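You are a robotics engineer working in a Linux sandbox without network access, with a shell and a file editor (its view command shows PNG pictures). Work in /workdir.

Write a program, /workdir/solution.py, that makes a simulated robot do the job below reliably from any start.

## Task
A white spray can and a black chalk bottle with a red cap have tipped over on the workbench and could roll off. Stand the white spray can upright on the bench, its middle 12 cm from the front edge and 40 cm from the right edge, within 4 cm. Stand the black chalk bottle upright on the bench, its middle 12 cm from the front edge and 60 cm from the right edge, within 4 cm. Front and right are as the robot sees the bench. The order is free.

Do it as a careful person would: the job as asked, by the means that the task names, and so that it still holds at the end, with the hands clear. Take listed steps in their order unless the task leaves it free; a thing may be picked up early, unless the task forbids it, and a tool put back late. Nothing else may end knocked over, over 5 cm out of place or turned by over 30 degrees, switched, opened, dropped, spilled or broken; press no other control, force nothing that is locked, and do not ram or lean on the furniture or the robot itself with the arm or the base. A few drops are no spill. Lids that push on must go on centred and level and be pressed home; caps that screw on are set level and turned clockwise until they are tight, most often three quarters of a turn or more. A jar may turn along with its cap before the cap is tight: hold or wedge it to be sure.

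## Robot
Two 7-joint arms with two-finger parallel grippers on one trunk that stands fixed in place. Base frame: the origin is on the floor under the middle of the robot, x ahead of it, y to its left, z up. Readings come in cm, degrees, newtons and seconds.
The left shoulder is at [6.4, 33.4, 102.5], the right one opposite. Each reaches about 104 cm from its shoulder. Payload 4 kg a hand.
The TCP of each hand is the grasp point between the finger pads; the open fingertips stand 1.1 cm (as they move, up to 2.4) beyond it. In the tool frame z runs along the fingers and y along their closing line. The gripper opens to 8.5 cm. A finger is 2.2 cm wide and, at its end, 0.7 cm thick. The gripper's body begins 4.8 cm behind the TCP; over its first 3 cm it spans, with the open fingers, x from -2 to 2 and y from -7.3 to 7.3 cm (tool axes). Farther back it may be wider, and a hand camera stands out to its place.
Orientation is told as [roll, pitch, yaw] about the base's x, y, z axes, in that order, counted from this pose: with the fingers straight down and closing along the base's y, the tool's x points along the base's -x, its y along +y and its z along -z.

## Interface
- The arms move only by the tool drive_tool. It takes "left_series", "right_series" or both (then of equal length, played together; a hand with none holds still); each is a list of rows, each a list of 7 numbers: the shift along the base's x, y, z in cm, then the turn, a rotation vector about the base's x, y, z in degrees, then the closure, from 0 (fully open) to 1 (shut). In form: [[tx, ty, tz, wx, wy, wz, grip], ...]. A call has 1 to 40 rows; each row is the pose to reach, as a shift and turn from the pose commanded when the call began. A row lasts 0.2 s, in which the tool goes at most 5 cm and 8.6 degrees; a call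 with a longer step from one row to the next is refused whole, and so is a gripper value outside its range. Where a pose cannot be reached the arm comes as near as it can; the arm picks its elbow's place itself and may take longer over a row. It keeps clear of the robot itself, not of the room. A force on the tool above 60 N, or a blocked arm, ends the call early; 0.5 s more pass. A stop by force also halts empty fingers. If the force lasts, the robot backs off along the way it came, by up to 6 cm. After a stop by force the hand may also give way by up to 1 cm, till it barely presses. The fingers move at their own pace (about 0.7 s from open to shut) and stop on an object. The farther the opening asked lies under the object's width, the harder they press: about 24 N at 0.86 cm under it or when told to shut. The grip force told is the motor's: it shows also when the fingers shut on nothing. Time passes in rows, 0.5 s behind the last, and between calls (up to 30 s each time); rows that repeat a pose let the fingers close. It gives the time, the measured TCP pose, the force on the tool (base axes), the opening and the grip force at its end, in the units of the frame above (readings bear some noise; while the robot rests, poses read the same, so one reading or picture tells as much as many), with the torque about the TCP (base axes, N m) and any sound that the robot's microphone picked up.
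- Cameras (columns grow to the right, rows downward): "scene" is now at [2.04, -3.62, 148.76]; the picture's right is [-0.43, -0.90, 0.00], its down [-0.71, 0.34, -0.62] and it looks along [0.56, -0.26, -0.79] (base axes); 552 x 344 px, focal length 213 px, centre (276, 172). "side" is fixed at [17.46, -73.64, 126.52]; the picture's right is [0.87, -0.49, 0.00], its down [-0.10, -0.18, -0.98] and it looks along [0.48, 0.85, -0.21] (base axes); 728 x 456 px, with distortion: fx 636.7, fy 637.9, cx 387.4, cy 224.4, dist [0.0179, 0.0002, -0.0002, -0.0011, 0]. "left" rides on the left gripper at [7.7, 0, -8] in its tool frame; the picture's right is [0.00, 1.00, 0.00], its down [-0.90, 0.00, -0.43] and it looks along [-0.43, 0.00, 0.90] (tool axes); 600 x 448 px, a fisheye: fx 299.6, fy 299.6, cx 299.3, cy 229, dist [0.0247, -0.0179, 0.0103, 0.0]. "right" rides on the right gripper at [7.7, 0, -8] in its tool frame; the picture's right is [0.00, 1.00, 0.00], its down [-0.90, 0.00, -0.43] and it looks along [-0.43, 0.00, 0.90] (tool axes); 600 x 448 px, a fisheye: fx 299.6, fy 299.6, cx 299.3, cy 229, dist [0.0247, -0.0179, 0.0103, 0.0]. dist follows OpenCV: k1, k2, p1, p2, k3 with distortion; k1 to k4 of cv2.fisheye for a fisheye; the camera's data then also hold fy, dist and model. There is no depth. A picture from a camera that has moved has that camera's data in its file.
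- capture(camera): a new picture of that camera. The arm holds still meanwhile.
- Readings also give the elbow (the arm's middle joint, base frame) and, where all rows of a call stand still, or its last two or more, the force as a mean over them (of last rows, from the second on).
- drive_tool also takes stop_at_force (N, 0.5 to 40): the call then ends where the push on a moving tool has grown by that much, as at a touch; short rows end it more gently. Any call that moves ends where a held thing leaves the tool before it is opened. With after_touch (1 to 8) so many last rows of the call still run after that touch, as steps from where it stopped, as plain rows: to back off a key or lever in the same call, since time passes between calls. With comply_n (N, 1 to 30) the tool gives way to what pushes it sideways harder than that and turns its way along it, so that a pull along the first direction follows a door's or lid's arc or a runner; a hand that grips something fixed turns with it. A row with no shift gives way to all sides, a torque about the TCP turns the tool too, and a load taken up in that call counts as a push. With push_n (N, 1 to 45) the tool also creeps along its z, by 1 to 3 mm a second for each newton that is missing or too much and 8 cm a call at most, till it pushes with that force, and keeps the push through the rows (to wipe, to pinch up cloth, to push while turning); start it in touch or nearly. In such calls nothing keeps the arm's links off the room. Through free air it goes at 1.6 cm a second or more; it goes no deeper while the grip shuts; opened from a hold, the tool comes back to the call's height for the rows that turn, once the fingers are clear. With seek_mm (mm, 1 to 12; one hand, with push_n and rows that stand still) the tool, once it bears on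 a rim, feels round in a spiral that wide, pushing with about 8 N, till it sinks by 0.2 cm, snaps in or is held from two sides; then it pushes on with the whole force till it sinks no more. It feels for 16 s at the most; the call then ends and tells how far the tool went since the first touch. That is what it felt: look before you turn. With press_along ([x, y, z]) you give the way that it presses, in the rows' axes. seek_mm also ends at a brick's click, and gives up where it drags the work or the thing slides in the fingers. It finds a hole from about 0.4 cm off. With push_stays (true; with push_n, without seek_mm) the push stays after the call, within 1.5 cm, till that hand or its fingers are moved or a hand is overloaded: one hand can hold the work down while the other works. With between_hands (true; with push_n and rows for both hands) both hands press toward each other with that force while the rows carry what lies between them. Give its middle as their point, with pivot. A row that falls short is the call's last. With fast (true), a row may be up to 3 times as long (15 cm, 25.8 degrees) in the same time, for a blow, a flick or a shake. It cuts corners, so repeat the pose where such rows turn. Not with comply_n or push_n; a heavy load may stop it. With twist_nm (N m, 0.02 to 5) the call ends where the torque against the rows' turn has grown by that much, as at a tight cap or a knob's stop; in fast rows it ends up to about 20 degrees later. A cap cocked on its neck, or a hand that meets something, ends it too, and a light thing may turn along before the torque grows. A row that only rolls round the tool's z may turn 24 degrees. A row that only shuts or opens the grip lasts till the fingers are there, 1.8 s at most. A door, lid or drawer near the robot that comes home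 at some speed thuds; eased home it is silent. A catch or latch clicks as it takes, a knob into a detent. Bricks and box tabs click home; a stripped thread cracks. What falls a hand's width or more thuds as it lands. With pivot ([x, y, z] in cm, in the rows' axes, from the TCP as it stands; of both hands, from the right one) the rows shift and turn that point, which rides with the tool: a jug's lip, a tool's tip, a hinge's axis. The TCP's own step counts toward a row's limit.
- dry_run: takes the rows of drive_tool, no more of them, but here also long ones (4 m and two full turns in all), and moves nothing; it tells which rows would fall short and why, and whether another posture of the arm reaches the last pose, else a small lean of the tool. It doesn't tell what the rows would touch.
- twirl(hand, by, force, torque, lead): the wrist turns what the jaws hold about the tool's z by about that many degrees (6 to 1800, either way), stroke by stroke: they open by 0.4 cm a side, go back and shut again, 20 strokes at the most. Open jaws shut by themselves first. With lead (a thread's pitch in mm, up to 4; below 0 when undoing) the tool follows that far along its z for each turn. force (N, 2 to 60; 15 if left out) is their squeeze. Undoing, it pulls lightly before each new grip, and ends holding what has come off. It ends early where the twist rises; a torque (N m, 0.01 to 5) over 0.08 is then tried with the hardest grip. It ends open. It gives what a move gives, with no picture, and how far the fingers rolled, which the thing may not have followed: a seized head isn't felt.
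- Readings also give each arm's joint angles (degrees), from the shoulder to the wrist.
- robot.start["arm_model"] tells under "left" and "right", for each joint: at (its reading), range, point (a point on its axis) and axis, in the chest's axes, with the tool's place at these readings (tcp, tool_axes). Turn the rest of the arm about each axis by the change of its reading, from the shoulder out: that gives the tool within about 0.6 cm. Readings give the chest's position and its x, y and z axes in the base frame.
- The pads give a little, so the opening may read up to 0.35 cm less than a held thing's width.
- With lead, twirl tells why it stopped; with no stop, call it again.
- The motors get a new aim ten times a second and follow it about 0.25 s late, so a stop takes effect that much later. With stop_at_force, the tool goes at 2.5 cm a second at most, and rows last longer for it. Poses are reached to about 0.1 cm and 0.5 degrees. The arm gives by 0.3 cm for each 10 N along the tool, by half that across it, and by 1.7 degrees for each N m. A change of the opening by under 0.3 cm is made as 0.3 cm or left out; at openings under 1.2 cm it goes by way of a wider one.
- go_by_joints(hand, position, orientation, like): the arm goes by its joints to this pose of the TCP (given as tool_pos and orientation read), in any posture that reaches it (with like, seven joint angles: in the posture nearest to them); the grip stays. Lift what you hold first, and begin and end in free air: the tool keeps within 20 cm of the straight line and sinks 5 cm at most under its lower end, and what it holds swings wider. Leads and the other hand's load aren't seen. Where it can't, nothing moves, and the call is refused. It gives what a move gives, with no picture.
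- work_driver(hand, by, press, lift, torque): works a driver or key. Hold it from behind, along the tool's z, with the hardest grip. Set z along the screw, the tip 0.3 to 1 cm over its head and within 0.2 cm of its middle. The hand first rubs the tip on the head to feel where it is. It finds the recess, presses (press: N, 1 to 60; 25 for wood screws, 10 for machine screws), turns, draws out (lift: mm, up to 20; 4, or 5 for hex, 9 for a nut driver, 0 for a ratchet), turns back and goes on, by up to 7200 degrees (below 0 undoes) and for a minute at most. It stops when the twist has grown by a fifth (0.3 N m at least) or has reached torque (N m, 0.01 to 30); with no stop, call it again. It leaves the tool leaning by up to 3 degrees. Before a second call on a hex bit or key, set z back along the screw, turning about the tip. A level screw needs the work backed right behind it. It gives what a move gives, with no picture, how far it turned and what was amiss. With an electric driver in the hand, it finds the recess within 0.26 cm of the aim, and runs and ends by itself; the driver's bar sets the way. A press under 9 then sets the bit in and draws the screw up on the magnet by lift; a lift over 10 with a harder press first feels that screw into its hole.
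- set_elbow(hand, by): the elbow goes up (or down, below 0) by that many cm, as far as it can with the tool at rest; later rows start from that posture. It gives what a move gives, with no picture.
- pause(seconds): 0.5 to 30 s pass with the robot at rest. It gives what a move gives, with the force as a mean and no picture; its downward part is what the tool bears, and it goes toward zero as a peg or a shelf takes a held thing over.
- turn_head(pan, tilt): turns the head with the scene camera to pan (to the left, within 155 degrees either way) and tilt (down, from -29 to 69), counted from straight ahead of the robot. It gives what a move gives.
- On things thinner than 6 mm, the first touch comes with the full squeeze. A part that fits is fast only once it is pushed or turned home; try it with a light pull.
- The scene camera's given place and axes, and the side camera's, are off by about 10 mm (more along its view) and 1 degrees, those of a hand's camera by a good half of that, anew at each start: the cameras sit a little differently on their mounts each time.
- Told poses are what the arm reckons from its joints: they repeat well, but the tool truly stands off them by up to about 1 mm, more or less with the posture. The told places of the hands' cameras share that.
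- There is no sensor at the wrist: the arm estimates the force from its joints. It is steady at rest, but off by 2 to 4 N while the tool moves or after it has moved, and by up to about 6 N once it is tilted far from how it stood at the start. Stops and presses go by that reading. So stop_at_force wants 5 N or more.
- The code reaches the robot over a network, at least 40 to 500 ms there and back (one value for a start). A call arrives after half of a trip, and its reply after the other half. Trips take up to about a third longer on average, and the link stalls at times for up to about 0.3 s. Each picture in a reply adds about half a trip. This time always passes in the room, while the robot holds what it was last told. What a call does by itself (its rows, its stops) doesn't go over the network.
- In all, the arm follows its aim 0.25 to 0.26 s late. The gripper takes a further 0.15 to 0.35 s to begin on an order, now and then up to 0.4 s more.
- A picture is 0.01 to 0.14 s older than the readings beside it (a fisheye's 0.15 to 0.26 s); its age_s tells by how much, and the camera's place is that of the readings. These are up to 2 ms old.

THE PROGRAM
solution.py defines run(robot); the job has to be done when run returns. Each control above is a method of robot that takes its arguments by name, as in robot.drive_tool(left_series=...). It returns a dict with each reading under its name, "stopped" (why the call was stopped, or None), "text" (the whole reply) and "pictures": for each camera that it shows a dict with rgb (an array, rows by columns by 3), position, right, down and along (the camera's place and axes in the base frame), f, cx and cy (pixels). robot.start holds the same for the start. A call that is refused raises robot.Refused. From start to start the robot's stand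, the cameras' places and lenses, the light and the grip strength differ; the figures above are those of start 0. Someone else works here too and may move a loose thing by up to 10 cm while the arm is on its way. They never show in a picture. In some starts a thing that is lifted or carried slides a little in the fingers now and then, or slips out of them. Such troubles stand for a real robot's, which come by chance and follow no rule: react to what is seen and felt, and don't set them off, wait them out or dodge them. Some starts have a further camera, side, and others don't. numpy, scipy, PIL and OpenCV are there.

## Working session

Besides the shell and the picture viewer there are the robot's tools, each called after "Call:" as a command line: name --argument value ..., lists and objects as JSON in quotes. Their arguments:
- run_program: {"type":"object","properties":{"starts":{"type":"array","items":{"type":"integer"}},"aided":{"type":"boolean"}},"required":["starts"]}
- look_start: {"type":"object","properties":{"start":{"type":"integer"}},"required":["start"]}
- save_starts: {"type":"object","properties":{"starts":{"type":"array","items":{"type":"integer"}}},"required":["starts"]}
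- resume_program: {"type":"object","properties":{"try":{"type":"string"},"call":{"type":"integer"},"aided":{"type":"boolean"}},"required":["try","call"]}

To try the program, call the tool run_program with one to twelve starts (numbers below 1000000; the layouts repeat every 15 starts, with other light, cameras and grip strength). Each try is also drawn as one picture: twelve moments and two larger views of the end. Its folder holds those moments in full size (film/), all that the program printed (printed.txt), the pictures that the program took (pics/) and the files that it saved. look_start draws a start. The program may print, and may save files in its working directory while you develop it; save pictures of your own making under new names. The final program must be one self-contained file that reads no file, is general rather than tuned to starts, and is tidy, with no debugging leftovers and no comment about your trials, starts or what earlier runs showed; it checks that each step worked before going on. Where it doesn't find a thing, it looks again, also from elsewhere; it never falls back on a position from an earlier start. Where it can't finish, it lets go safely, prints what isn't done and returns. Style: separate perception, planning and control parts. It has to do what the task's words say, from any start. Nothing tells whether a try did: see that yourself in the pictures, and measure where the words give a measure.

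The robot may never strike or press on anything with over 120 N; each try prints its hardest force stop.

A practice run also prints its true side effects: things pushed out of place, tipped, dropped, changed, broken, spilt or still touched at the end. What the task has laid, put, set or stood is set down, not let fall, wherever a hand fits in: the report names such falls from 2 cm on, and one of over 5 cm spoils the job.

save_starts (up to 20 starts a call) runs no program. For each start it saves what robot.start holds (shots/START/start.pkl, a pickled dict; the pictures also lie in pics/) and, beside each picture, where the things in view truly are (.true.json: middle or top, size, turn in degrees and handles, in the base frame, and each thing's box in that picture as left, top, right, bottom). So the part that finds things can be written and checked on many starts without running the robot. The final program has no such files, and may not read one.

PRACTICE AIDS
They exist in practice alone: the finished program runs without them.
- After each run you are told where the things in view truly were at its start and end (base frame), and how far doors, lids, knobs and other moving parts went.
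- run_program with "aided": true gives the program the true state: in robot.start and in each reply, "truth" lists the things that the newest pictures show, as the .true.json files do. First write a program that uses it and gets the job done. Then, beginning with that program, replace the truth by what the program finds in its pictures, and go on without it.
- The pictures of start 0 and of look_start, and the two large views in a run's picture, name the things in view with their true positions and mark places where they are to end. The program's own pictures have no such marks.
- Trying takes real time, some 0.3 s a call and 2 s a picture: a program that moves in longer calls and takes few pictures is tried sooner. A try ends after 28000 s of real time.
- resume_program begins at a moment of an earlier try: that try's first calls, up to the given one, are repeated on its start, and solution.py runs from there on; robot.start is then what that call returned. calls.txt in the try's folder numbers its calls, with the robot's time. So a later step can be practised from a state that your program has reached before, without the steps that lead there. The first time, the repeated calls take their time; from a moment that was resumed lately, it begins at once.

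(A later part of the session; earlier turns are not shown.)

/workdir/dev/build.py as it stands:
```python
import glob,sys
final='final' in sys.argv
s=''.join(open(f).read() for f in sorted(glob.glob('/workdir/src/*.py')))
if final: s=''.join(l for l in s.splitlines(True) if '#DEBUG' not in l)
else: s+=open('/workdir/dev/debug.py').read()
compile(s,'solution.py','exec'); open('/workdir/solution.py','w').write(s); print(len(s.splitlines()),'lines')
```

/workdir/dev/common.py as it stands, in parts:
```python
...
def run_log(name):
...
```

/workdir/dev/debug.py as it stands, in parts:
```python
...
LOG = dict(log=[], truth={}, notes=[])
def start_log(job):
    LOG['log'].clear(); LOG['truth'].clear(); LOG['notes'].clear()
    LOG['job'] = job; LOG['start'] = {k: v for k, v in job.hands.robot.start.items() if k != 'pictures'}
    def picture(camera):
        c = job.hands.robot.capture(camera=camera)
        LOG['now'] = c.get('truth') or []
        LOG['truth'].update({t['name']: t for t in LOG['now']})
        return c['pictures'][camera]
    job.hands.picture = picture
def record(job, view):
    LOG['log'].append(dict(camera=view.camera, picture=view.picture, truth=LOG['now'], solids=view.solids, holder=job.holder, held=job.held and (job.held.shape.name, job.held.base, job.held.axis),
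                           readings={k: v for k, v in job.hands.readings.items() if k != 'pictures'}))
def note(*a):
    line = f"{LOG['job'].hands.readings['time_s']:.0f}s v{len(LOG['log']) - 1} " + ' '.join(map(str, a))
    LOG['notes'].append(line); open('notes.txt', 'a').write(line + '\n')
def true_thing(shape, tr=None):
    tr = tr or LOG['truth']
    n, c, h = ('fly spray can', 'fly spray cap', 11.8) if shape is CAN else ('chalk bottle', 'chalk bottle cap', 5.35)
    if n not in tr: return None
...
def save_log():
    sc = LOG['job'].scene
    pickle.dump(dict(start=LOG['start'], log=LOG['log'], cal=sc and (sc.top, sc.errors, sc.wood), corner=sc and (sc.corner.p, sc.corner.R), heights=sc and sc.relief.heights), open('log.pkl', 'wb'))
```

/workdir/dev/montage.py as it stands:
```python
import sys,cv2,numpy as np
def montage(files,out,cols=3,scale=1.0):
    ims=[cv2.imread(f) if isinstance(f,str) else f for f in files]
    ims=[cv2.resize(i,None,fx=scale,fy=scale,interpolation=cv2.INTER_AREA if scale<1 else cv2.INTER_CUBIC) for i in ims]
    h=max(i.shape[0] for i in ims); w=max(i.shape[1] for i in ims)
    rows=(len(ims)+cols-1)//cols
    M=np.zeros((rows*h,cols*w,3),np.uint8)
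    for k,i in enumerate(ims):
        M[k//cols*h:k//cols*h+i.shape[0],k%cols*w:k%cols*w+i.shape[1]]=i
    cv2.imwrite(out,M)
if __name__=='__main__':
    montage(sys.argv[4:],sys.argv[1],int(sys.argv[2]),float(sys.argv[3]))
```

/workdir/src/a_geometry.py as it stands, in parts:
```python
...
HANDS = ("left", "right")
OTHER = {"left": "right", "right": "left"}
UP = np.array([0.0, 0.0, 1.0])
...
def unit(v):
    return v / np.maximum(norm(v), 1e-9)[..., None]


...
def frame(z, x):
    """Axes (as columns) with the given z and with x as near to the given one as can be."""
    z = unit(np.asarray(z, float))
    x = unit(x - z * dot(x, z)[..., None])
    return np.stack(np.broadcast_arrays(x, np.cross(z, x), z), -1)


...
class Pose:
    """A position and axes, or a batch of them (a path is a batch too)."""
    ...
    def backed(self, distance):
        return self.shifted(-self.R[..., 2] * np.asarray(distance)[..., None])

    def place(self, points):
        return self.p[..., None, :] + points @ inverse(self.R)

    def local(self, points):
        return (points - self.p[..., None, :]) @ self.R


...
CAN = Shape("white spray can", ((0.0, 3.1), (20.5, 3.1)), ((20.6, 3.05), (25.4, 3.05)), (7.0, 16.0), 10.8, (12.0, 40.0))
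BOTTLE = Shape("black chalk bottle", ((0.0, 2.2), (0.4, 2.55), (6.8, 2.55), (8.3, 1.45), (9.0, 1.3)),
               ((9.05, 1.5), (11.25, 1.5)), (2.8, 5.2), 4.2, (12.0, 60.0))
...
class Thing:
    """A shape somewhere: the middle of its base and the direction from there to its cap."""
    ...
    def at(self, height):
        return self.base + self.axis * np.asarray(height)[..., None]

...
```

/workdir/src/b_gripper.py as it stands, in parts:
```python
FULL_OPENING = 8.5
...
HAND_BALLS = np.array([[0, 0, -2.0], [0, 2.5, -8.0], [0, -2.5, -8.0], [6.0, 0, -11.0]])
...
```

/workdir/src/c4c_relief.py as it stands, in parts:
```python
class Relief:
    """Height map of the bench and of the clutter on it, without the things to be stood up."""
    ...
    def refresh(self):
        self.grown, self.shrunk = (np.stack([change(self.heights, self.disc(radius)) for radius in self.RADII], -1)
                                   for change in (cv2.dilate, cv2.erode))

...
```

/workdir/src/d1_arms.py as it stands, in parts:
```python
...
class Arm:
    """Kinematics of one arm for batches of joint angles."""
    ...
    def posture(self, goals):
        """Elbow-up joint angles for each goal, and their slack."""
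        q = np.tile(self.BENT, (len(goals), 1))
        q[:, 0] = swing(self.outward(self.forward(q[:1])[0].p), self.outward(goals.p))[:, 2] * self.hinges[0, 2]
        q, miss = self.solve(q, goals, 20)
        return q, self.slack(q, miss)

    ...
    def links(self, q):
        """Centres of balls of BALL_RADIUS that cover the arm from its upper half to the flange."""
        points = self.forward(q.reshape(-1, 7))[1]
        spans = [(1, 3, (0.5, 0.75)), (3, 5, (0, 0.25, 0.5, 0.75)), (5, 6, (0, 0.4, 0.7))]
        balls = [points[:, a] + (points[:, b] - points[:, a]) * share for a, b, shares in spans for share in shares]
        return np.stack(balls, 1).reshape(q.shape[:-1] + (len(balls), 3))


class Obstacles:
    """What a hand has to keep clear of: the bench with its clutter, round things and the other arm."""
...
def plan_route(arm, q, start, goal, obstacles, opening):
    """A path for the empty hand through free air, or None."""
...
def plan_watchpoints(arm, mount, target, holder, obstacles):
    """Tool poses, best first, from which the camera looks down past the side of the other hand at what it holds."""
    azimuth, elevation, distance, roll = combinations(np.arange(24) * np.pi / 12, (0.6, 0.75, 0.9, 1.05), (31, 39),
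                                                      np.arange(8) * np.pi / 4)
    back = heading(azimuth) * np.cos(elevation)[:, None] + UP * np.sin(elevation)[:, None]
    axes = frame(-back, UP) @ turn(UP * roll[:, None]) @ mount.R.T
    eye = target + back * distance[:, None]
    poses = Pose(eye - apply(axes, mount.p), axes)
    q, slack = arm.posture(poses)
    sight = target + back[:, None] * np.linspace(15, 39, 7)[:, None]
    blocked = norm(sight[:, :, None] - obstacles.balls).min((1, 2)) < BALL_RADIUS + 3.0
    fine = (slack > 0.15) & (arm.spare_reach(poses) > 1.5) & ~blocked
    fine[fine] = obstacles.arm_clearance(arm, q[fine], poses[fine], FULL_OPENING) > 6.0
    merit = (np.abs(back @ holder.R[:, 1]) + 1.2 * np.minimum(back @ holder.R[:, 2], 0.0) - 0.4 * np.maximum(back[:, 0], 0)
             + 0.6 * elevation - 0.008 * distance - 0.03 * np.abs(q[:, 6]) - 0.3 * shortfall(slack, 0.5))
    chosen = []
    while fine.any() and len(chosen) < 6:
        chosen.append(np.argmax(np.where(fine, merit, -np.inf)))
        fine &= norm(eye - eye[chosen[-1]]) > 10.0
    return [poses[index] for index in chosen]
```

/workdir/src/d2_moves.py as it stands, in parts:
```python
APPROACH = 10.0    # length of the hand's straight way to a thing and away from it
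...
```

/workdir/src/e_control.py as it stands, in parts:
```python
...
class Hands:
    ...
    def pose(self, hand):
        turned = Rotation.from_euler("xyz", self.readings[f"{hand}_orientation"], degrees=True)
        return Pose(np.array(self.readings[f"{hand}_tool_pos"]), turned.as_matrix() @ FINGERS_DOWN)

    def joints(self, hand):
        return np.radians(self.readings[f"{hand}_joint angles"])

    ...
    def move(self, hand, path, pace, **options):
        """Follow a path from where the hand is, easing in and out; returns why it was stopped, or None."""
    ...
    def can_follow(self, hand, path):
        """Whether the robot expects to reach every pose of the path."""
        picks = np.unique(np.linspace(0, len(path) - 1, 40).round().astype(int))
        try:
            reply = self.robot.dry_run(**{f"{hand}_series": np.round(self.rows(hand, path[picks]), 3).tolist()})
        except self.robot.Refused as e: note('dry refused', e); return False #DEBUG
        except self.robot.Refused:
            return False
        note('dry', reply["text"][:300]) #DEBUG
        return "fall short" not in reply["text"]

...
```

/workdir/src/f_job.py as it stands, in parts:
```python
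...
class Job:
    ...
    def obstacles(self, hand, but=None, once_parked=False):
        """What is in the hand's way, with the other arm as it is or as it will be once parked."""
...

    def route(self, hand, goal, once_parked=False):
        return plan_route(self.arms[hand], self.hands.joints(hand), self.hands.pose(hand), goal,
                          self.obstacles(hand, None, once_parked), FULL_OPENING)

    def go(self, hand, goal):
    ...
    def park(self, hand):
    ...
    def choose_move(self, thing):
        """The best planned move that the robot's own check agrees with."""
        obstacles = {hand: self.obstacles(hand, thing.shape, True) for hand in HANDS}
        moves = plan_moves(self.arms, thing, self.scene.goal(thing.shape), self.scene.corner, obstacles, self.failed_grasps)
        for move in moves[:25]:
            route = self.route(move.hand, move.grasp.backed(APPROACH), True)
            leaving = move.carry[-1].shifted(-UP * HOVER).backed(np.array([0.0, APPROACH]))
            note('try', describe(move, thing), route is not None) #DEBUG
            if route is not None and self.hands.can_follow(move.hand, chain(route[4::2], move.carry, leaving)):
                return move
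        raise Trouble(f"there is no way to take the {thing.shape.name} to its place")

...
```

```bash
cd /workdir; cat > dev/show.sh <<'EOF'
#!/bin/bash
# usage: show.sh runprefix [pattern]
for d in /workdir/runs/$1*; do echo "== $(basename $d)"; cat $d/printed.txt; grep -E "${2:-held|grip|before|no route|not there|lowered|fall short|refused}" $d/notes.txt | sed -E 's/stopped in row [0-9]+ \([a-z]+ hand\): the force on the tool changed by as much as was asked; [^[]*/touch /; s/ +/ /g; s/\[ /[/g; s/ \]/]/g' | cut -c1-${3:-200}; done
EOF
chmod +x dev/show.sh; dev/show.sh 007
```

```text
== 007_start1
84s v14 dry left hand would fall short: row 21, 22, 23, 24, 25, 26, 27, 28, 29, 30, 31, 32, 33, 34, 35, 36, 37, 38, 39, 40 (row 21: the arm would meet the other arm; short by 3.3 cm and 15.0 degrees; 
84s v14 dry left hand would fall short: row 21, 22, 23, 24, 25, 26, 27, 28, 29, 30, 31, 32, 33, 34, 35, 36, 37, 38, 39, 40 (row 21: the arm would meet the other arm; short by 3.3 cm and 14.0 degrees; 
84s v14 dry left hand would fall short: row 21, 22, 23, 24, 25, 26, 27, 28, 29, 30, 31, 32, 33, 34, 35, 36, 37, 38, 39, 40 (row 21: the arm would meet the other arm; short by 0.5 cm and 2.0 degrees; n
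84s v14 dry left hand would fall short: row 22, 23, 24, 25, 26, 27, 28, 29, 30, 31, 32, 33, 34, 35, 36, 37, 38, 39, 40 (row 22: the arm would meet the other arm; short by 1.2 cm and 5.0 degrees; no cl
84s v14 dry left hand would fall short: row 21, 22, 23, 24, 25, 26, 27, 28, 29, 30, 31, 32, 33, 34, 35, 36, 37, 38, 39, 40 (row 21: the arm would meet the other arm; short by 2.7 cm and 13.0 degrees; 
84s v14 dry left hand would fall short: row 21, 22, 23, 24, 25, 26, 27, 28, 29, 30, 31, 32, 33, 34, 35, 36, 37, 38, 39, 40 (row 21: the arm would meet the other arm; short by 2.4 cm and 12.0 degrees; 
84s v14 dry left hand would fall short: row 21, 22, 23, 24, 25, 26, 27, 28, 29, 30, 31, 32, 33, 34, 35, 36, 37, 38, 39, 40 (row 21: the arm would meet the other arm; short by 1.2 cm and 6.0 degrees; n
84s v14 dry left hand would fall short: row 21, 22, 23, 24, 25, 26, 27, 28, 29, 30, 31, 32, 33, 34, 35, 36, 37, 38, 39, 40 (row 21: the arm would meet the other arm; short by 1.4 cm and 6.0 degrees; n
84s v14 dry left hand would fall short: row 23, 24, 25, 26, 27, 28, 29, 30, 31, 32, 33, 34, 35, 36, 37, 38, 39, 40 (row 23: the arm would meet the other arm; short by 1.8 cm and 9.0 degrees; another p
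84s v14 dry left hand would fall short: row 23, 24, 25, 26, 27, 28, 29, 30, 31, 32, 33, 34, 35, 36, 37, 38, 39, 40 (row 23: the arm would meet the other arm; short by 0.5 cm and 2.0 degrees; another p
84s v14 dry left hand would fall short: row 21, 22, 23, 24, 25, 26, 27, 28, 29, 30, 31, 32, 33, 34, 35, 36, 37, 38, 39, 40 (row 21: the arm would meet the other arm; short by 2.0 cm and 10.0 degrees; 
84s v14 dry left hand would fall short: row 30, 31, 32, 33, 34, 35, 36, 37, 38, 39, 40 (row 30: the arm would meet the other arm; short by 1.3 cm and 6.0 degrees; another posture of the arm reaches th
98s v15 before grasp 0.78 0.22 can [76.9 5.2 91.3] [-0.62 0.78 -0.] err [0.13 0.17 0.16] 0.5deg
107s v16 gripped 6.08 can [76.8 5.2 91.1] [-0.63 0.78 0.] err [-0.12 0.21 0.03] 0.2deg inhand [-0.6 -0. 1.3] [-0.2 -15.1]
117s v16 lowered touch [-0.03 0.04 1.04] [2.4, 0.4, 0.5]
176s v26 before grasp 0.88 0.17 bottle [85.3 18.5 90.7] [0.33 -0.94 0.] err [0.03 0.24 0.21] 1.6deg
185s v27 gripped 4.95 bottle [85.3 18.2 90.8] [0.33 -0.95 0.] err [-0. 0.1 0.31] 1.0deg inhand [1.3 0.2 1.5] [-0.9 8.]
195s v27 lowered touch [0.11 0.03 1.16] [0.2, -1.5, -0.2]
221s v32 dry left hand would fall short: row 28, 29, 30, 31, 32, 33, 34, 35, 36, 37, 38, 39, 40 (row 28: the arm would meet the other arm; short by 0.3 cm and 4.0 degrees; no clear posture reaches the
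221s v32 dry left hand would fall short: row 32 (row 32: the arm would meet the other arm; short by 0.3 cm and 4.0 degrees; another posture of the arm reaches the last pose)
221s v32 dry left hand would fall short: row 31, 32, 33, 34, 35, 36, 37, 38, 39, 40 (row 31: the arm would meet the other arm; short by 0.3 cm and 3.0 degrees; another posture of the arm reaches the l
221s v32 dry left hand would fall short: row 33, 34, 35, 36, 37, 38, 39, 40 (row 33: the arm would meet the other arm; short by 0.5 cm and 5.0 degrees; another posture of the arm reaches the last pose
221s v32 dry left hand would fall short: row 27, 28, 29, 30, 31, 32, 33, 34, 35, 36, 37, 38, 39, 40 (row 27: the arm would meet the other arm; short by 0.4 cm and 6.0 degrees; another posture of the a
221s v32 dry left hand would fall short: row 28, 29, 30, 31, 32, 33, 34, 35, 36, 37, 38, 39, 40 (row 28: the arm would meet the other arm; short by 0.2 cm and 3.0 degrees; no clear posture reaches the
221s v32 dry left hand would fall short: row 33, 34, 35, 36, 37, 38, 39, 40 (row 33: the arm would meet the other arm; short by 0.5 cm and 5.0 degrees; another posture of the arm reaches the last pose
221s v32 dry left hand would fall short: row 28, 29, 30, 31, 32, 33, 34, 35, 36, 37, 38, 39, 40 (row 28: the arm would meet the other arm; short by 0.3 cm and 4.0 degrees; no clear posture reaches the
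239s v33 before grasp 0.88 0.16 bottle [59.7 -7.7 90.7] [0.86 0.51 -0.] err [-0.1 -0.03 0.1] 0.8deg
248s v34 gripped 4.91 bottle [60. -7.9 90.8] [0.86 0.51 -0.] err [-0.05 -0.02 0.18] 0.3deg inhand [0.3 -0. 1.3] [0.3 -30.1]
259s v34 lowered touch [-0.02 -0.01 0.78] [0.7, -3.0, -0.8]
== 007_start2
96s v14 dry left hand would fall short: row 21, 22, 23, 24, 25, 26, 27, 28, 29, 30, 31, 32, 33, 34, 35, 36, 37, 38, 39, 40 (row 21: the arm would meet the other arm; short by 1.3 cm and 6.0 degrees; n
96s v14 dry left hand would fall short: row 22, 23, 24, 25, 26, 27, 28, 29, 30, 31, 32, 33, 34, 35, 36, 37, 38, 39, 40 (row 22: the arm would meet the other arm; short by 1.4 cm and 7.0 degrees; anoth
96s v14 dry left hand would fall short: row 21, 22, 23, 24, 25, 26, 27, 28, 29, 30, 31, 32, 33, 34, 35, 36, 37, 38, 39, 40 (row 21: the arm would meet the other arm; short by 3.4 cm and 16.0 degrees; 
96s v14 dry left hand would fall short: row 21, 22, 23, 24, 25, 26, 27, 28, 29, 30, 31, 32, 33, 34, 35, 36, 37, 38, 39, 40 (row 21: the arm would meet the other arm; short by 3.4 cm and 15.0 degrees; 
96s v14 dry left hand would fall short: row 23, 24, 25, 26, 27, 28, 29, 30, 31, 32, 33, 34, 35, 36, 37, 38, 39, 40 (row 23: the arm would meet the other arm; short by 2.0 cm and 10.0 degrees; no clear
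96s v14 dry left hand would fall short: row 21, 22, 23, 24, 25, 26, 27, 28, 29, 30, 31, 32, 33, 34, 35, 36, 37, 38, 39, 40 (row 21: the arm would meet the other arm; short by 2.5 cm and 11.0 degrees; 
112s v15 before grasp 0.93 0.25 can [76.9 0.1 91.] [-0.63 0.78 -0.] err [0.13 0.14 -0.06] 0.3deg
122s v16 gripped 6.08 can [76.8 -0.2 91.1] [-0.63 0.78 0.] err [0.11 -0.25 0.06] 0.3deg inhand [-0.4 0.1 0.8] [-0.3 -0.]
133s v16 lowered touch [0.07 0.04 0.81] [-0.4, 2.0, -3.5]
202s v26 before grasp 0.9 0.29 bottle [85.6 13. 90.5] [0.34 -0.94 0.] err [0.32 -0.23 -0.01] 1.3deg
212s v27 gripped 4.99 bottle [85.4 13.2 90.6] [0.33 -0.94 0.] err [-0.02 0.05 0.08] 0.9deg inhand [-1.1 -0. 1.5] [0.7 15.5]
223s v27 lowered touch [0.04 0.07 1.11] [0.3, -0.1, 1.0]
260s v33 before grasp 0.92 0.17 bottle [60.6 -5.3 90.5] [-0.87 -0.5 -0.] err [0.12 -0.05 -0.11] 0.0deg
270s v34 gripped 4.99 bottle [60.4 -5.4 90.6] [-0.87 -0.49 -0.] err [-0.02 -0.03 0.01] 1.0deg inhand [0.1 0. 0.5] [-1. -45.1]
282s v34 lowered touch [0.1 0.07 1.15] [-1.0, 0.5, 2.5]
== 007_start3
104s v15 before grasp 0.92 0.17 can [71.7 -5. 91.1] [-0.63 0.78 -0.] err [-0.04 0.03 -0.02] 0.3deg
112s v16 gripped 6.16 can [71.8 -5. 91.1] [-0.62 0.78 0.] err [0.1 -0.03 0.05] 0.4deg inhand [0.4 0.1 0.6] [0.4 -22.4]
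123s v16 lowered touch [0.04 0.03 1.01] [1.4, 0.0, 1.9]
194s v26 before grasp 0.87 0.5 bottle [80.7 7.8 90.5] [0.33 -0.94 -0.] err [0.41 -0.47 0.03] 1.6deg
203s v27 gripped 4.95 bottle [80.4 8.1 90.5] [0.34 -0.94 -0.] err [-0. -0.11 0.04] 0.3deg inhand [-1.1 0. 1.3] [0.3 7.4]
213s v27 lowered touch [0.03 -0.05 1.05] [-0.8, -1.1, 0.6]
237s v32 dry left hand would fall short: row 6, 7, 8, 9, 10, 11, 12, 13, 14, 15, 16, 17, 18, 19, 20, 21, 22, 23, 24, 25, 26, 27, 28, 29, 30, 31, 32, 33, 34, 35, 36, 37, 38, 39, 40 (row 6: the arm woul
237s v32 dry left hand would fall short: row 6, 7, 8, 9, 10, 11, 12, 13, 14, 15, 16, 17, 18, 19, 20, 21, 22, 23, 24, 25, 26, 27, 28, 29, 30, 31, 32, 33, 34, 35, 36, 37, 38, 39, 40 (row 6: the arm woul
237s v32 dry left hand would fall short: row 6, 7, 8, 9, 10, 11, 12, 13, 14, 15, 16, 17, 18, 19, 20, 21, 22, 23, 24, 25, 26, 27, 28, 29, 30, 31, 32, 33, 34, 35, 36, 37, 38, 39, 40 (row 6: the arm woul
251s v33 before grasp 0.92 0.1 bottle [55.5 -10.3 90.5] [-0.87 -0.49 -0.] err [0.17 -0.16 -0.07] 0.8deg
260s v34 gripped 4.93 bottle [55.5 -10.2 90.5] [-0.87 -0.49 -0.] err [0.04 -0.02 0.03] 0.4deg inhand [0. -0. 0.5] [-0.4 -45.]
271s v34 lowered touch [-0.07 0.01 0.97] [-0.8, 3.4, 1.6]
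== 007_start4
88s v14 dry left hand would fall short: row 21, 22, 23, 24, 25, 26, 27, 28, 29, 30, 31, 32, 33, 34, 35, 36, 37, 38, 39, 40 (row 21: the arm would meet the other arm; short by 3.3 cm and 15.0 degrees; 
88s v14 dry left hand would fall short: row 21, 22, 23, 24, 25, 26, 27, 28, 29, 30, 31, 32, 33, 34, 35, 36, 37, 38, 39, 40 (row 21: the arm would meet the other arm; short by 3.3 cm and 15.0 degrees; 
88s v14 dry left hand would fall short: row 21, 22, 23, 24, 25, 26, 27, 28, 29, 30, 31, 32, 33, 34, 35, 36, 37, 38, 39, 40 (row 21: the arm would meet the other arm; short by 0.5 cm and 2.0 degrees; n
88s v14 dry left hand would fall short: row 22, 23, 24, 25, 26, 27, 28, 29, 30, 31, 32, 33, 34, 35, 36, 37, 38, 39, 40 (row 22: the arm would meet the other arm; short by 1.1 cm and 5.0 degrees; no cl
88s v14 dry left hand would fall short: row 21, 22, 23, 24, 25, 26, 27, 28, 29, 30, 31, 32, 33, 34, 35, 36, 37, 38, 39, 40 (row 21: the arm would meet the other arm; short by 2.5 cm and 12.0 degrees; 
88s v14 dry left hand would fall short: row 21, 22, 23, 24, 25, 26, 27, 28, 29, 30, 31, 32, 33, 34, 35, 36, 37, 38, 39, 40 (row 21: the arm would meet the other arm; short by 2.5 cm and 12.0 degrees; 
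88s v14 dry left hand would fall short: row 21, 22, 23, 24, 25, 26, 27, 28, 29, 30, 31, 32, 33, 34, 35, 36, 37, 38, 39, 40 (row 21: the arm would meet the other arm; short by 2.0 cm and 10.0 degrees; 
88s v14 dry left hand would fall short: row 23, 24, 25, 26, 27, 28, 29, 30, 31, 32, 33, 34, 35, 36, 37, 38, 39, 40 (row 23: the arm would meet the other arm; short by 1.8 cm and 9.0 degrees; another p
88s v14 dry left hand would fall short: row 21, 22, 23, 24, 25, 26, 27, 28, 29, 30, 31, 32, 33, 34, 35, 36, 37, 38, 39, 40 (row 21: the arm would meet the other arm; short by 1.3 cm and 6.0 degrees; n
88s v14 dry left hand would fall short: row 21, 22, 23, 24, 25, 26, 27, 28, 29, 30, 31, 32, 33, 34, 35, 36, 37, 38, 39, 40 (row 21: the arm would meet the other arm; short by 1.3 cm and 6.0 degrees; n
88s v14 dry left hand would fall short: row 29, 30, 31, 32, 33, 34, 35, 36, 37, 38, 39, 40 (row 29: the arm would meet the other arm; short by 0.3 cm and 2.0 degrees; another posture of the arm reache
88s v14 dry left hand would fall short: row 23, 24, 25, 26, 27, 28, 29, 30, 31, 32, 33, 34, 35, 36, 37, 38, 39, 40 (row 23: the arm would meet the other arm; short by 0.4 cm and 2.0 degrees; another p
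103s v15 before grasp 0.91 0.24 can [76.8 5.1 91.3] [-0.62 0.78 -0.] err [0.02 0.07 0.16] 0.5deg
112s v16 gripped 6.12 can [76.7 4.8 91.2] [-0.63 0.78 -0.] err [0.02 -0.07 0.09] 0.3deg inhand [-0.3 0. 1.3] [-0.2 -15.2]
123s v16 lowered touch [-0.01 0.02 0.86] [2.3, 0.3, -0.7]
192s v26 before grasp 0.89 0.17 bottle [85.3 18.3 90.7] [0.33 -0.94 -0.] err [-0. 0.18 0.21] 1.6deg
201s v27 gripped 4.92 bottle [85.2 18.1 90.7] [0.34 -0.94 -0.] err [-0.06 -0.03 0.21] 1.2deg inhand [1.2 0. 1.5] [-1.2 7.8]
211s v27 lowered touch [0.06 -0.02 1.06] [-0.7, -1.3, -0.7]
248s v33 before grasp 0.93 0.16 bottle [60.2 -0.6 90.7] [-0.87 -0.5 -0.] err [-0.05 -0.22 0.11] 0.0deg
258s v34 gripped 4.92 bottle [60.2 -0.5 90.7] [-0.87 -0.49 0.] err [-0.11 -0.05 0.17] 0.8deg inhand [0. 0. 0.7] [-0.8 -44.9]
269s v34 lowered touch [0.05 0. 0.94] [-0.3, -2.5, -1.1]
```

```bash
cd /workdir/dev; grep -h "dry" ../runs/007_start3/notes.txt | cut -c150-420 | head -5;  grep -h "try" ../runs/007_start1/notes.txt | cut -c1-130| head -14; python - <<'EOF'
from common import *
for n in ('007_start1','007_start3'):
  D=run_log(n)
  for i in (0,4,9,14,15,16,21,26,27,32,33,34):
    r=D['log'][i]['readings']; print(i,*[np.round(r[h+k]).astype(int) for h in HANDS for k in ('_tool_pos','_elbow','_joint angles')])
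EOF
```

```text
33, 34, 35, 36, 37, 38, 39, 40 (row 6: the arm would meet the other arm; short by 3.1 cm and 7.0 degrees; another posture of the arm reaches the last pose)
33, 34, 35, 36, 37, 38, 39, 40 (row 6: the arm would meet the other arm; short by 2.9 cm and 6.0 degrees; another posture of the arm reaches the last pose)
33, 34, 35, 36, 37, 38, 39, 40 (row 6: the arm would meet the other arm; short by 4.9 cm and 2.0 degrees; another posture of the arm reaches the last pose)
84s v14 try left c2.2 t22 phi7 cam1 s11.5 b0.3 o8.4 endz[ 0.91  0.14 -0.38] tgt[ 59. -20. 101.][0. 0. 1.] True
84s v14 try left c2.2 t22 phi7 cam-1 s11.5 b0.3 o8.4 endz[ 0.91  0.14 -0.38] tgt[ 59. -20. 101.][0. 0. 1.] True
84s v14 try left c2.2 t30 phi0 cam-1 s11.5 b0.3 o8.4 endz[ 0.86  0.13 -0.5 ] tgt[ 59. -20. 101.][0. 0. 1.] True
84s v14 try left c2.2 t30 phi-7 cam-1 s11.5 b0.3 o8.4 endz[ 0.86  0.13 -0.5 ] tgt[ 59. -20. 101.][0. 0. 1.] True
84s v14 try left c2.2 t22 phi7 cam1 s11.5 b0.3 o8.4 endz[ 0.92 -0.1  -0.38] tgt[ 59. -20. 101.][0. 0. 1.] True
84s v14 try left c2.2 t22 phi7 cam-1 s11.5 b0.3 o8.4 endz[ 0.92 -0.1  -0.38] tgt[ 59. -20. 101.][0. 0. 1.] True
84s v14 try left c2.3 t22 phi-0 cam-1 s11.5 b0.3 o8.4 endz[ 0.91  0.14 -0.38] tgt[ 59. -20. 101.][0. 0. 1.] True
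84s v14 try left c2.3 t22 phi-0 cam1 s11.5 b0.3 o8.4 endz[ 0.91  0.14 -0.38] tgt[ 59. -20. 101.][0. 0. 1.] True
84s v14 try left c2.3 t30 phi0 cam-1 s11.5 b0.3 o8.4 endz[ 0.86 -0.09 -0.5 ] tgt[ 59. -20. 101.][0. 0. 1.] True
84s v14 try left c2.3 t30 phi-7 cam-1 s11.5 b0.3 o8.4 endz[ 0.86 -0.09 -0.5 ] tgt[ 59. -20. 101.][0. 0. 1.] True
84s v14 try left c2.3 t30 phi0 cam-1 s9.3 b0.3 o8.4 endz[ 0.86  0.13 -0.5 ] tgt[ 59. -20. 101.][0. 0. 1.] True
84s v14 try left c2.4 t30 phi-7 cam-1 s11.5 b0.3 o8.4 endz[-0.09 -0.86 -0.5 ] tgt[ 59. -20. 101.][0. 0. 1.] True
84s v14 try right c3.7 t15 phi21 cam1 s11.5 b1.1 o8.4 endz[-0.3   0.92 -0.26] tgt[ 59. -20. 101.][0. 0. 1.] True
155s v25 try left c12.0 t-8 phi-21 cam1 s2.8 b1.1 o7.3 endz[ 0.2  -0.08 -0.98] tgt[60. -8. 91.][0.9 0.5 0. ] True
0 [ 42  30 125] [ -3  34 144] [  1 -12  -2  86  -2  77   3] [ 42 -30 125] [ -3 -34 144] [  2 -12  -2  86  -1  77   2]
4 [ 38  50 123] [ -6  29 143] [-19 -17   5  96   4  66  25] [ 42 -30 125] [ -3 -34 144] [  2 -12  -2  86  -1  77   2]
9 [ 38  50 123] [ -6  30 143] [-19 -17   6  96   3  67  26] [ 38 -50 123] [ -6 -30 143] [-18 -17   7  97   4  66  26]
14 [ 38  50 123] [ -6  30 143] [-19 -17   6  96   3  67  26] [ 68  -6 109] [ 31 -28 136] [ 12  37 -27  53  20  70 -10]
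15 [ 38  50 123] [ -6  30 143] [-19 -17   6  96   3  66  26] [ 73   4 101] [ 37 -19 127] [ 26  55 -33  35  44  75  81]
16 [ 38  50 123] [ -6  30 143] [-19 -17   6  96   3  66  26] [77  4 92] [ 41 -17 120] [ 25  65 -33  30  46  70  82]
21 [ 77  19 107] [ 36  30 132] [  7  45 -13  39  11  73  -4] [ 38 -50 123] [ -2 -23 143] [-54 -17 -15  96 -12  68  41]
26 [ 80  21 101] [ 39  32 129] [  4  52 -24  39  25  70  53] [ 38 -50 123] [ -2 -23 143] [-54 -17 -15  96 -12  68  41]
27 [84 21 92] [ 43  31 123] [  4  61 -22  37  26  63  53] [ 38 -50 123] [ -2 -23 143] [-54 -17 -15  96 -12  68  41]
32 [ 38  50 123] [ -8  38 142] [ 16 -21  25  97  20  70  10] [ 47 -24 107] [ 10 -43 143] [-64  16 -91 105  25  54 -22]
33 [ 62  -4 100] [ 44  20 116] [ 20  70  49   2 -83 115 -60] [ 38 -50 123] [ -5 -53 138] [-114   33 -138   95   48   85  -16]
34 [59 -8 92] [ 38   9 116] [ 38  70  67  35 -90 109 -40] [ 38 -50 123] [ -5 -53 138] [-114   33 -138   95   48   85  -16]
0 [ 42  30 125] [ -3  34 144] [  3 -12   0  86  -1  77   2] [ 42 -30 125] [ -3 -34 144] [  5 -12   0  87   0  77   0]
4 [ 38  50 123] [ -6  30 143] [-19 -17   6  97   3  66  26] [ 42 -30 125] [ -3 -34 144] [  5 -12   0  87   0  77   0]
9 [ 38  50 123] [ -6  30 143] [-19 -17   6  96   4  67  25] [ 38 -50 123] [ -6 -30 143] [-18 -17   6  97   5  66  23]
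14 [ 38  50 123] [ -6  30 143] [-19 -17   6  96   4  67  25] [ 62 -11 110] [ 26 -36 139] [ -6  30 -46  70  25  66  35]
15 [ 38  50 123] [ -6  30 143] [-19 -17   6  96   4  67  25] [ 69  -4 101] [ 34 -16 128] [ 32  52  -6  38  28  83 -90]
16 [ 38  50 123] [ -6  30 143] [-19 -17   6  96   4  67  25] [73 -6 91] [ 37 -16 126] [ 29  56  -5  45  27  71 -92]
21 [ 38  50 123] [ -6  30 143] [-19 -17   6  96   4  67  25] [ 66   6 107] [ 26  -7 129] [-130  -51 -115   44  -55   82   22]
26 [ 75  11 101] [ 35  24 132] [  19   46   -5   48   13   66 -133] [ 38 -50 123] [  4 -17 142] [-83 -22 -30  96 -25  71  54]
27 [79 11 92] [ 39  23 126] [  19   55   -4   46   12   58 -133] [ 38 -50 123] [  4 -18 142] [-83 -22 -30  96 -25  71  54]
32 [ 38  50 123] [ -5  29 143] [-24 -17   3  96   1  67  28] [ 58   8 108] [ 27  -6 127] [-130  -54 -110   27  -58  105  -35]
33 [ 38  50 123] [ -5  29 143] [-24 -17   3  96   1  67  28] [ 50 -13  98] [ 10 -20 142] [-112  -18 -115  130  -98   29  105]
34 [ 38  50 123] [ -5  29 143] [-24 -17   3  96   1  67  28] [ 56 -10  91] [ 18  -9 135] [-120  -38 -121  124 -116   42  112]
```

```bash
cd /workdir/runs/007_start3; ls; sed -n 1,8p calls.txt | cut -c1-300; cd /workdir/dev; python - <<'EOF'
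from common import *
D=run_log('007_start3'); m=D['start']['arm_model']['left']
for k in m: print(k,np.array(m[k]))
EOF
```

```text
calls.txt
film
film.png
log.pkl
notes.txt
pics
printed.txt
solution.py
1 7.7 s go_by_joints
2 16.4 s go_by_joints
3 18.1 s drive_tool
4 18.3 s capture
5 21.1 s drive_tool
6 21.2 s capture
7 24.8 s drive_tool
8 24.9 s capture
at [ 38.19  13.08  -2.7   70.53   0.59  96.41 139.25]
range [[-175.  175.]
 [-126.  126.]
 [-175.  175.]
 [   2.  145.]
 [-175.  175.]
 [-117.  117.]
 [-175.  175.]]
point [[  6.    33.   -12.84]
 [  6.33  33.42   0.  ]
 [ 10.47  30.98  20.49]
 [ 13.79  27.55  40.99]
 [ 29.07  13.55  43.32]
 [ 37.03   6.66  44.5 ]
 [ 37.01   6.65  27.76]]
axis [[ 0.    0.   -1.  ]
 [ 0.62  0.79  0.  ]
 [ 0.18 -0.14  0.97]
 [ 0.65  0.76 -0.01]
 [ 0.75 -0.65  0.11]
 [ 0.65  0.76 -0.  ]
 [-0.   -0.   -1.  ]]
slides [False False False False False False False]
tcp [37.    6.64 13.55]
tool_axes [[-1.  0.  0.]
 [ 0.  1. -0.]
 [-0. -0. -1.]]
```

```bash
cd /workdir/dev; cat > t_watch.py <<'EOF'
from common import *
D=run_log('007_start3'); arms={h:Arm(D['start'],h) for h in HANDS}; R=Relief(D['z']); R.heights=D['heights']; R.refresh()
v=D['V'][0]; T=v.tool; mount=Pose(T.local(v.told.p[None])[0],T.R.T@v.told.R)
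can=Thing(CAN,np.array([54,-30,88.]),UP)
for h,sh,pos,s,z,side in (('right',CAN,(54,-30),11.5,(-0.03,.92,-.38),1),('left',CAN,(54,-30),11.5,(.91,-.1,-.38),1),('left',CAN,(54,-30),11.5,(-.3,-.86,-.38),-1),('left',BOTTLE,(54,-10),4.6,(.17,-.69,-.71),-1),('left',BOTTLE,(54,-10),4.6,(.43,.43,-.79),-1),('right',BOTTLE,(54,-10),4.6,(.3,-.53,-.79),-1),('left',BOTTLE,(54,-10),2,(-.03,-.2,-.98),-1)):
    th=Thing(sh,np.array([*pos,91.]),UP); pose=Pose(th.at(s),frame(np.array(z),UP*side)); q=arms[h].posture(pose[None])[0][0]
    balls=np.concatenate([arms[h].links(q),pose.place(HAND_BALLS)])
    O=Obstacles(R,[th]+([can] if sh is BOTTLE else []),balls)
    t=time.time(); P=plan_watchpoints(arms[OTHER[h]],mount,th.middle,pose,O); print(h,sh.name,z,len(P),round(time.time()-t,1))
    for p in P[:3]:
        e=p.place(mount.p[None])[0]; b=unit(e-th.middle); print('    eye',e.round(),'in tool',b@pose.R,np.degrees(arms[OTHER[h]].posture(p[None])[0][0]).round())
EOF
python t_watch.py
```

```text
right white spray can (-0.03, 0.92, -0.38) 0 0.1
left white spray can (0.91, -0.1, -0.38) 0 0.1
left white spray can (-0.3, -0.86, -0.38) 0 0.1
left black chalk bottle (0.17, -0.69, -0.71) 0 0.1
left black chalk bottle (0.43, 0.43, -0.79) 0 0.1
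right black chalk bottle (0.3, -0.53, -0.79) 0 0.1
left black chalk bottle (-0.03, -0.2, -0.98) 0 0.1
```

```bash
cd /workdir; sed -i 's/FULL_OPENING) > 6.0/FULL_OPENING) > 5.5/' src/d1_arms.py; cd dev; python t_watch.py
```

```text
right white spray can (-0.03, 0.92, -0.38) 6 0.1
    eye [ 29. -23. 121.] in tool [ 0.61 -0.79  0.01] [ 82.  14.  16. 100.  59.  19.   1.]
    eye [ 37. -20. 128.] in tool [ 0.85 -0.53  0.  ] [64. 12.  6. 96. 23. 15.  4.]
    eye [ 26. -14. 126.] in tool [ 0.69 -0.7   0.19] [ 62.  -0.   5. 107. -10.  14.  84.]
left white spray can (0.91, -0.1, -0.38) 6 0.1
    eye [ 54. -56. 121.] in tool [ 0.56  0.82 -0.13] [-61.  27. -17.  81. -49.  92.  38.]
    eye [ 59. -49. 128.] in tool [ 0.81  0.58 -0.09] [-47.  27. -17.  61. -37.  99.  33.]
    eye [ 46. -61. 126.] in tool [ 0.47  0.82 -0.33] [-73.  17. -15.  87. -53.  94.  35.]
left white spray can (-0.3, -0.86, -0.38) 6 0.1
    eye [ 31. -30. 125.] in tool [-0.72 -0.69 -0.04] [ -1. -22.  30. 119. -40.  61. 146.]
    eye [ 31. -36. 134.] in tool [-0.86 -0.51  0.02] [ -5. -43.  -6. 119.   4.  45. -40.]
    eye [ 41. -38. 131.] in tool [-0.95 -0.32  0.01] [-10. -26.   4. 117. -22.  43.   5.]
left black chalk bottle (0.17, -0.69, -0.71) 6 0.1
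    eye [ 36. -28. 114.] in tool [-0.7  -0.71 -0.1 ] [  14.  -17.   -8.  123.    3.   33. -123.]
    eye [ 38. -38. 119.] in tool [-0.82 -0.57  0.02] [ -6. -18.   7. 116. -32.  56. -58.]
    eye [ 26. -26. 119.] in tool [-0.56 -0.79 -0.24] [  11.  -26.  -25.  118.   14.   53. -156.]
left black chalk bottle (0.43, 0.43, -0.79) 2 0.1
    eye [ 54.   5. 124.] in tool [-0.81  0.35 -0.47] [47. 29.  4. 51. 18. 94.  8.]
    eye [ 64. -27. 130.] in tool [-0.43 -0.48 -0.77] [  2.  24.   1.  47. -18.  98. -26.]
right black chalk bottle (0.3, -0.53, -0.79) 4 0.1
    eye [ 72.   8. 114.] in tool [-0.17  0.8  -0.58] [  8.  52.  -7.  28. -35. 101. -29.]
    eye [ 70.  18. 119.] in tool [-0.01  0.71 -0.7 ] [-13.  40. -16.  63. -50.  83.  26.]
    eye [ 71.   7. 127.] in tool [-0.35  0.6  -0.72] [  3.  49. -15.  22. -34. 103.  13.]
left black chalk bottle (-0.03, -0.2, -0.98) 6 0.1
    eye [ 28. -10. 114.] in tool [-0.23 -0.82 -0.53] [ 35. -16.  -1. 123.   9.  33. 102.]
    eye [ 23. -18. 119.] in tool [-0.44 -0.76 -0.49] [ 37. -29.  14. 120.  -9.  50. 140.]
    eye [ 23.  -2. 119.] in tool [-0.02 -0.82 -0.57] [ 107.   27.   10.  117.   64.   92. -145.]
```

```bash
cd /workdir; python - <<'EOF'
s=open('src/f_job.py').read()
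s=s.replace('''            route = self.route(move.hand, move.grasp.backed(APPROACH), True)
''','''            self.park(OTHER[move.hand])
            route = self.route(move.hand, move.grasp.backed(APPROACH))
''')
s=s.replace('''    def route(self, hand, goal, once_parked=False):
        return plan_route(self.arms[hand], self.hands.joints(hand), self.hands.pose(hand), goal,
                          self.obstacles(hand, None, once_parked), FULL_OPENING)
''','''    def route(self, hand, goal):
        return plan_route(self.arms[hand], self.hands.joints(hand), self.hands.pose(hand), goal,
                          self.obstacles(hand), FULL_OPENING)
''')
open('src/f_job.py','w').write(s)
s=open('dev/debug.py').read()
s=s.replace("    job.hands.picture = picture\n","""    job.hands.picture = picture
    LOG['drives'] = []; drive0 = job.hands.drive
    def drive(hand, rows, **o):
        q0, p0 = job.hands.joints(hand), job.hands.pose(hand)
        st = drive0(hand, rows, **o)
        LOG['drives'].append(dict(hand=hand, q0=q0, p=p0.p, R=p0.R, rows=np.array(rows), q1=job.hands.joints(hand), stopped=st, text=job.hands.readings['text']))
        if st and 'as much as was asked' not in st or 'out of reach' in job.hands.readings['text'] or 'sound' in job.hands.readings['text']: note('!!', st, [l for l in job.hands.readings['text'].splitlines() if 'reach' in l or 'sound' in l])
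        return st
    job.hands.drive = drive
""").replace("log=LOG['log'], cal","log=LOG['log'], drives=LOG['drives'], cal")
open('dev/debug.py','w').write(s)
s=open('src/e_control.py').read()
s=s.replace('''note('dry', reply["text"][:300])''','''note('dry', reply["text"][-170:])''')
open('src/e_control.py','w').write(s)
EOF
sed -i 's/held|grip|before|no route|not there|lowered|fall short|refused/held|grip|no route|not there|lowered|short by|refused|!!|try/' dev/show.sh; python dev/build.py
```

```text
1569 lines
```

Call:
run_program --starts '[5,6,7,8]' --aided true

```text
start 5: the program ran to its end; ended at 388 s after 142 calls; force stops 0; side effects: none; picture: runs/008_start5/film.png
truly, at the start (base frame, cm): fly spray can middle [77.3, -0.7, 91.1], turned 39.0 degrees; assembly bench top [92.0, 35.0, 88.0], turned 90.0 degrees; chalk bottle middle [85.2, 13.5, 90.5], turned -159.0 degrees; floor offcut middle [64.0, 22.0, 88.9], turned 90.0 degrees; fly spray cap middle [70.3, 8.0, 91.1], turned 39.0 degrees; floor offcut middle [70.0, -20.0, 88.9], turned 90.0 degrees
truly, at the end (base frame, cm): fly spray can middle [59.3, -24.9, 99.8], turned -3.0 degrees; assembly bench top [92.0, 35.0, 88.0], turned 90.0 degrees; chalk bottle middle [59.2, -4.8, 93.3], turned 70.0 degrees; fly spray cap middle [59.3, -24.9, 110.9], turned -3.0 degrees
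truly, parts that move: dowel slides from 0 (shut) to 14 (open) mm: 0 at the start, 0 to 0 on the way, 0 at the end; bench impact driver chuck turns from 0 (shut) to 360 (open) degrees: -0 at the start, -0 to -0 on the way, -0 at the end; bench impact driver trigger slides from 0 (shut) to 7 (open) mm: -0 at the start, -0 to -0 on the way, -0 at the end; bench drill chuck turns from 0 (shut) to 360 (open) degrees: -0 at the start, -0 to -0 on the way, -0 at the end; first old screw head turns from 0 (shut) to 360 (open) degrees: -0 at the start, -0 to -0 on the way, -0 at the end; bench drill direction switch slides from -4 (shut) to 4 (open) mm: 4 at the start, 4 to 4 on the way, 4 at the end; bench drill trigger slides from 0 (shut) to 7 (open) mm: -0 at the start, -0 to -0 on the way, -0 at the end; second old screw head turns from 0 (shut) to 360 (open) degrees: -0 at the start, -0 to -0 on the way, -0 at the end

start 6: the program ran to its end; ended at 370 s after 134 calls; force stops 0; side effects: none; picture: runs/008_start6/film.png
truly, at the start (base frame, cm): fly spray can middle [72.3, -5.7, 91.1], turned 39.0 degrees; assembly bench top [87.0, 30.0, 88.0], turned 90.0 degrees; chalk bottle middle [80.2, 8.5, 90.5], turned -159.0 degrees; floor offcut middle [59.0, 17.0, 88.9], turned 90.0 degrees; fly spray cap middle [65.3, 3.0, 91.1], turned 39.0 degrees; waste elbow middle [69.5, 17.5, 90.3], turned 89.0 degrees; floor offcut middle [65.0, -25.0, 88.9], turned 90.0 degrees
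truly, at the end (base frame, cm): fly spray can middle [54.2, -29.6, 99.8], turned 88.0 degrees; assembly bench top [87.0, 30.0, 88.0], turned 90.0 degrees; chalk bottle middle [54.2, -9.9, 93.3], turned 72.0 degrees; fly spray cap middle [54.2, -29.6, 110.9], turned 88.0 degrees
truly, parts that move: dowel slides from 0 (shut) to 14 (open) mm: 0 at the start, 0 to 0 on the way, 0 at the end; bench impact driver chuck turns from 0 (shut) to 360 (open) degrees: -0 at the start, -0 to -0 on the way, -0 at the end; bench impact driver trigger slides from 0 (shut) to 7 (open) mm: -0 at the start, -0 to -0 on the way, -0 at the end; bench impact driver direction switch slides from -4 (shut) to 4 (open) mm: 4 at the start, 4 to 4 on the way, 4 at the end; bench drill chuck turns from 0 (shut) to 360 (open) degrees: -0 at the start, -0 to -0 on the way, -0 at the end; first old screw head turns from 0 (shut) to 360 (open) degrees: -0 at the start, -0 to -0 on the way, -0 at the end; second old screw head turns from 0 (shut) to 360 (open) degrees: -0 at the start, -0 to -0 on the way, -0 at the end; bench drill direction switch slides from -4 (shut) to 4 (open) mm: 4 at the start, 4 to 4 on the way, 4 at the end

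start 7: the program ran to its end; ended at 391 s after 127 calls; force stops 0; side effects: none; picture: runs/008_start7/film.png
truly, at the start (base frame, cm): fly spray can middle [77.3, 4.3, 91.1], turned 39.0 degrees; assembly bench top [92.0, 40.0, 88.0], turned 90.0 degrees; chalk bottle middle [85.2, 18.5, 90.5], turned -159.0 degrees; floor offcut middle [64.0, 27.0, 88.9], turned 90.0 degrees
truly, at the end (base frame, cm): fly spray can middle [59.1, -20.0, 99.8], turned 5.0 degrees; assembly bench top [92.0, 40.0, 88.0], turned 90.0 degrees; chalk bottle middle [59.2, 0.1, 93.3], turned 168.0 degrees; fly spray cap middle [59.1, -20.0, 110.9], turned 5.0 degrees
truly, parts that move: dowel slides from 0 (shut) to 14 (open) mm: 0 at the start, 0 to 0 on the way, 0 at the end; bench impact driver chuck turns from 0 (shut) to 360 (open) degrees: -0 at the start, -0 to -0 on the way, -0 at the end; bench drill chuck turns from 0 (shut) to 360 (open) degrees: -0 at the start, -0 to -0 on the way, -0 at the end; bench drill direction switch slides from -4 (shut) to 4 (open) mm: 4 at the start, 4 to 4 on the way, 4 at the end; bench drill trigger slides from 0 (shut) to 7 (open) mm: -0 at the start, -0 to -0 on the way, -0 at the end; second old screw head turns from 0 (shut) to 360 (open) degrees: -0 at the start, -0 to -0 on the way, -0 at the end; first old screw head turns from 0 (shut) to 360 (open) degrees: -0 at the start, -0 to -0 on the way, -0 at the end; cam lock turns from 0 (shut) to 180 (open) degrees: 0 at the start, 0 to 0 on the way, 0 at the end
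Trying again: the black chalk bottle cannot be set down properly.

start 8: the program ran to its end; ended at 488 s after 207 calls; force stops 0; side effects: none; picture: runs/008_start8/film.png
truly, at the start (base frame, cm): fly spray can middle [77.3, -0.7, 91.1], turned 39.0 degrees; assembly bench top [92.0, 35.0, 88.0], turned 90.0 degrees; chalk bottle middle [85.2, 13.5, 90.5], turned -159.0 degrees; floor offcut middle [64.0, 22.0, 88.9], turned 90.0 degrees; fly spray cap middle [70.3, 8.0, 91.1], turned 39.0 degrees; waste elbow middle [74.5, 22.5, 90.3], turned 89.0 degrees
truly, at the end (base frame, cm): fly spray can middle [58.9, -24.9, 99.8], turned -6.0 degrees; assembly bench top [92.0, 35.0, 88.0], turned 90.0 degrees; chalk bottle middle [85.2, 13.5, 90.5], turned -159.0 degrees; fly spray cap middle [58.9, -24.9, 110.9], turned -6.0 degrees
truly, parts that move: dowel slides from 0 (shut) to 14 (open) mm: 0 at the start, 0 to 0 on the way, 0 at the end; bench impact driver chuck turns from 0 (shut) to 360 (open) degrees: -0 at the start, -0 to -0 on the way, -0 at the end; bench impact driver trigger slides from 0 (shut) to 7 (open) mm: -0 at the start, -0 to -0 on the way, -0 at the end; bench drill chuck turns from 0 (shut) to 360 (open) degrees: -0 at the start, -0 to -0 on the way, -0 at the end; bench drill direction switch slides from -4 (shut) to 4 (open) mm: 4 at the start, 4 to 4 on the way, 4 at the end; bench drill trigger slides from 0 (shut) to 7 (open) mm: -0 at the start, -0 to -0 on the way, -0 at the end; first old screw head turns from 0 (shut) to 360 (open) degrees: -0 at the start, -0 to -0 on the way, -0 at the end; second old screw head turns from 0 (shut) to 360 (open) degrees: -0 at the start, -0 to -0 on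 the way, -0 at the end
Trying again: there is no way to take the black chalk bottle to its place.
Trying again: there is no way to take the black chalk bottle to its place.
Trying again: there is no way to take the black chalk bottle to its place.
Trying again: there is no way to take the black chalk bottle to its place.
Trying again: there is no way to take the black chalk bottle to its place.
Trying again: there is no way to take the black chalk bottle to its place.
Trying again: there is no way to take the black chalk bottle to its place.
Trying again: there is no way to take the black chalk bottle to its place.
Trying again: there is no way to take the black chalk bottle to its place.
Trying again: there is no way to take the black chalk bottle to its place.
Not done: the black chalk bottle does not stand at its place.
```

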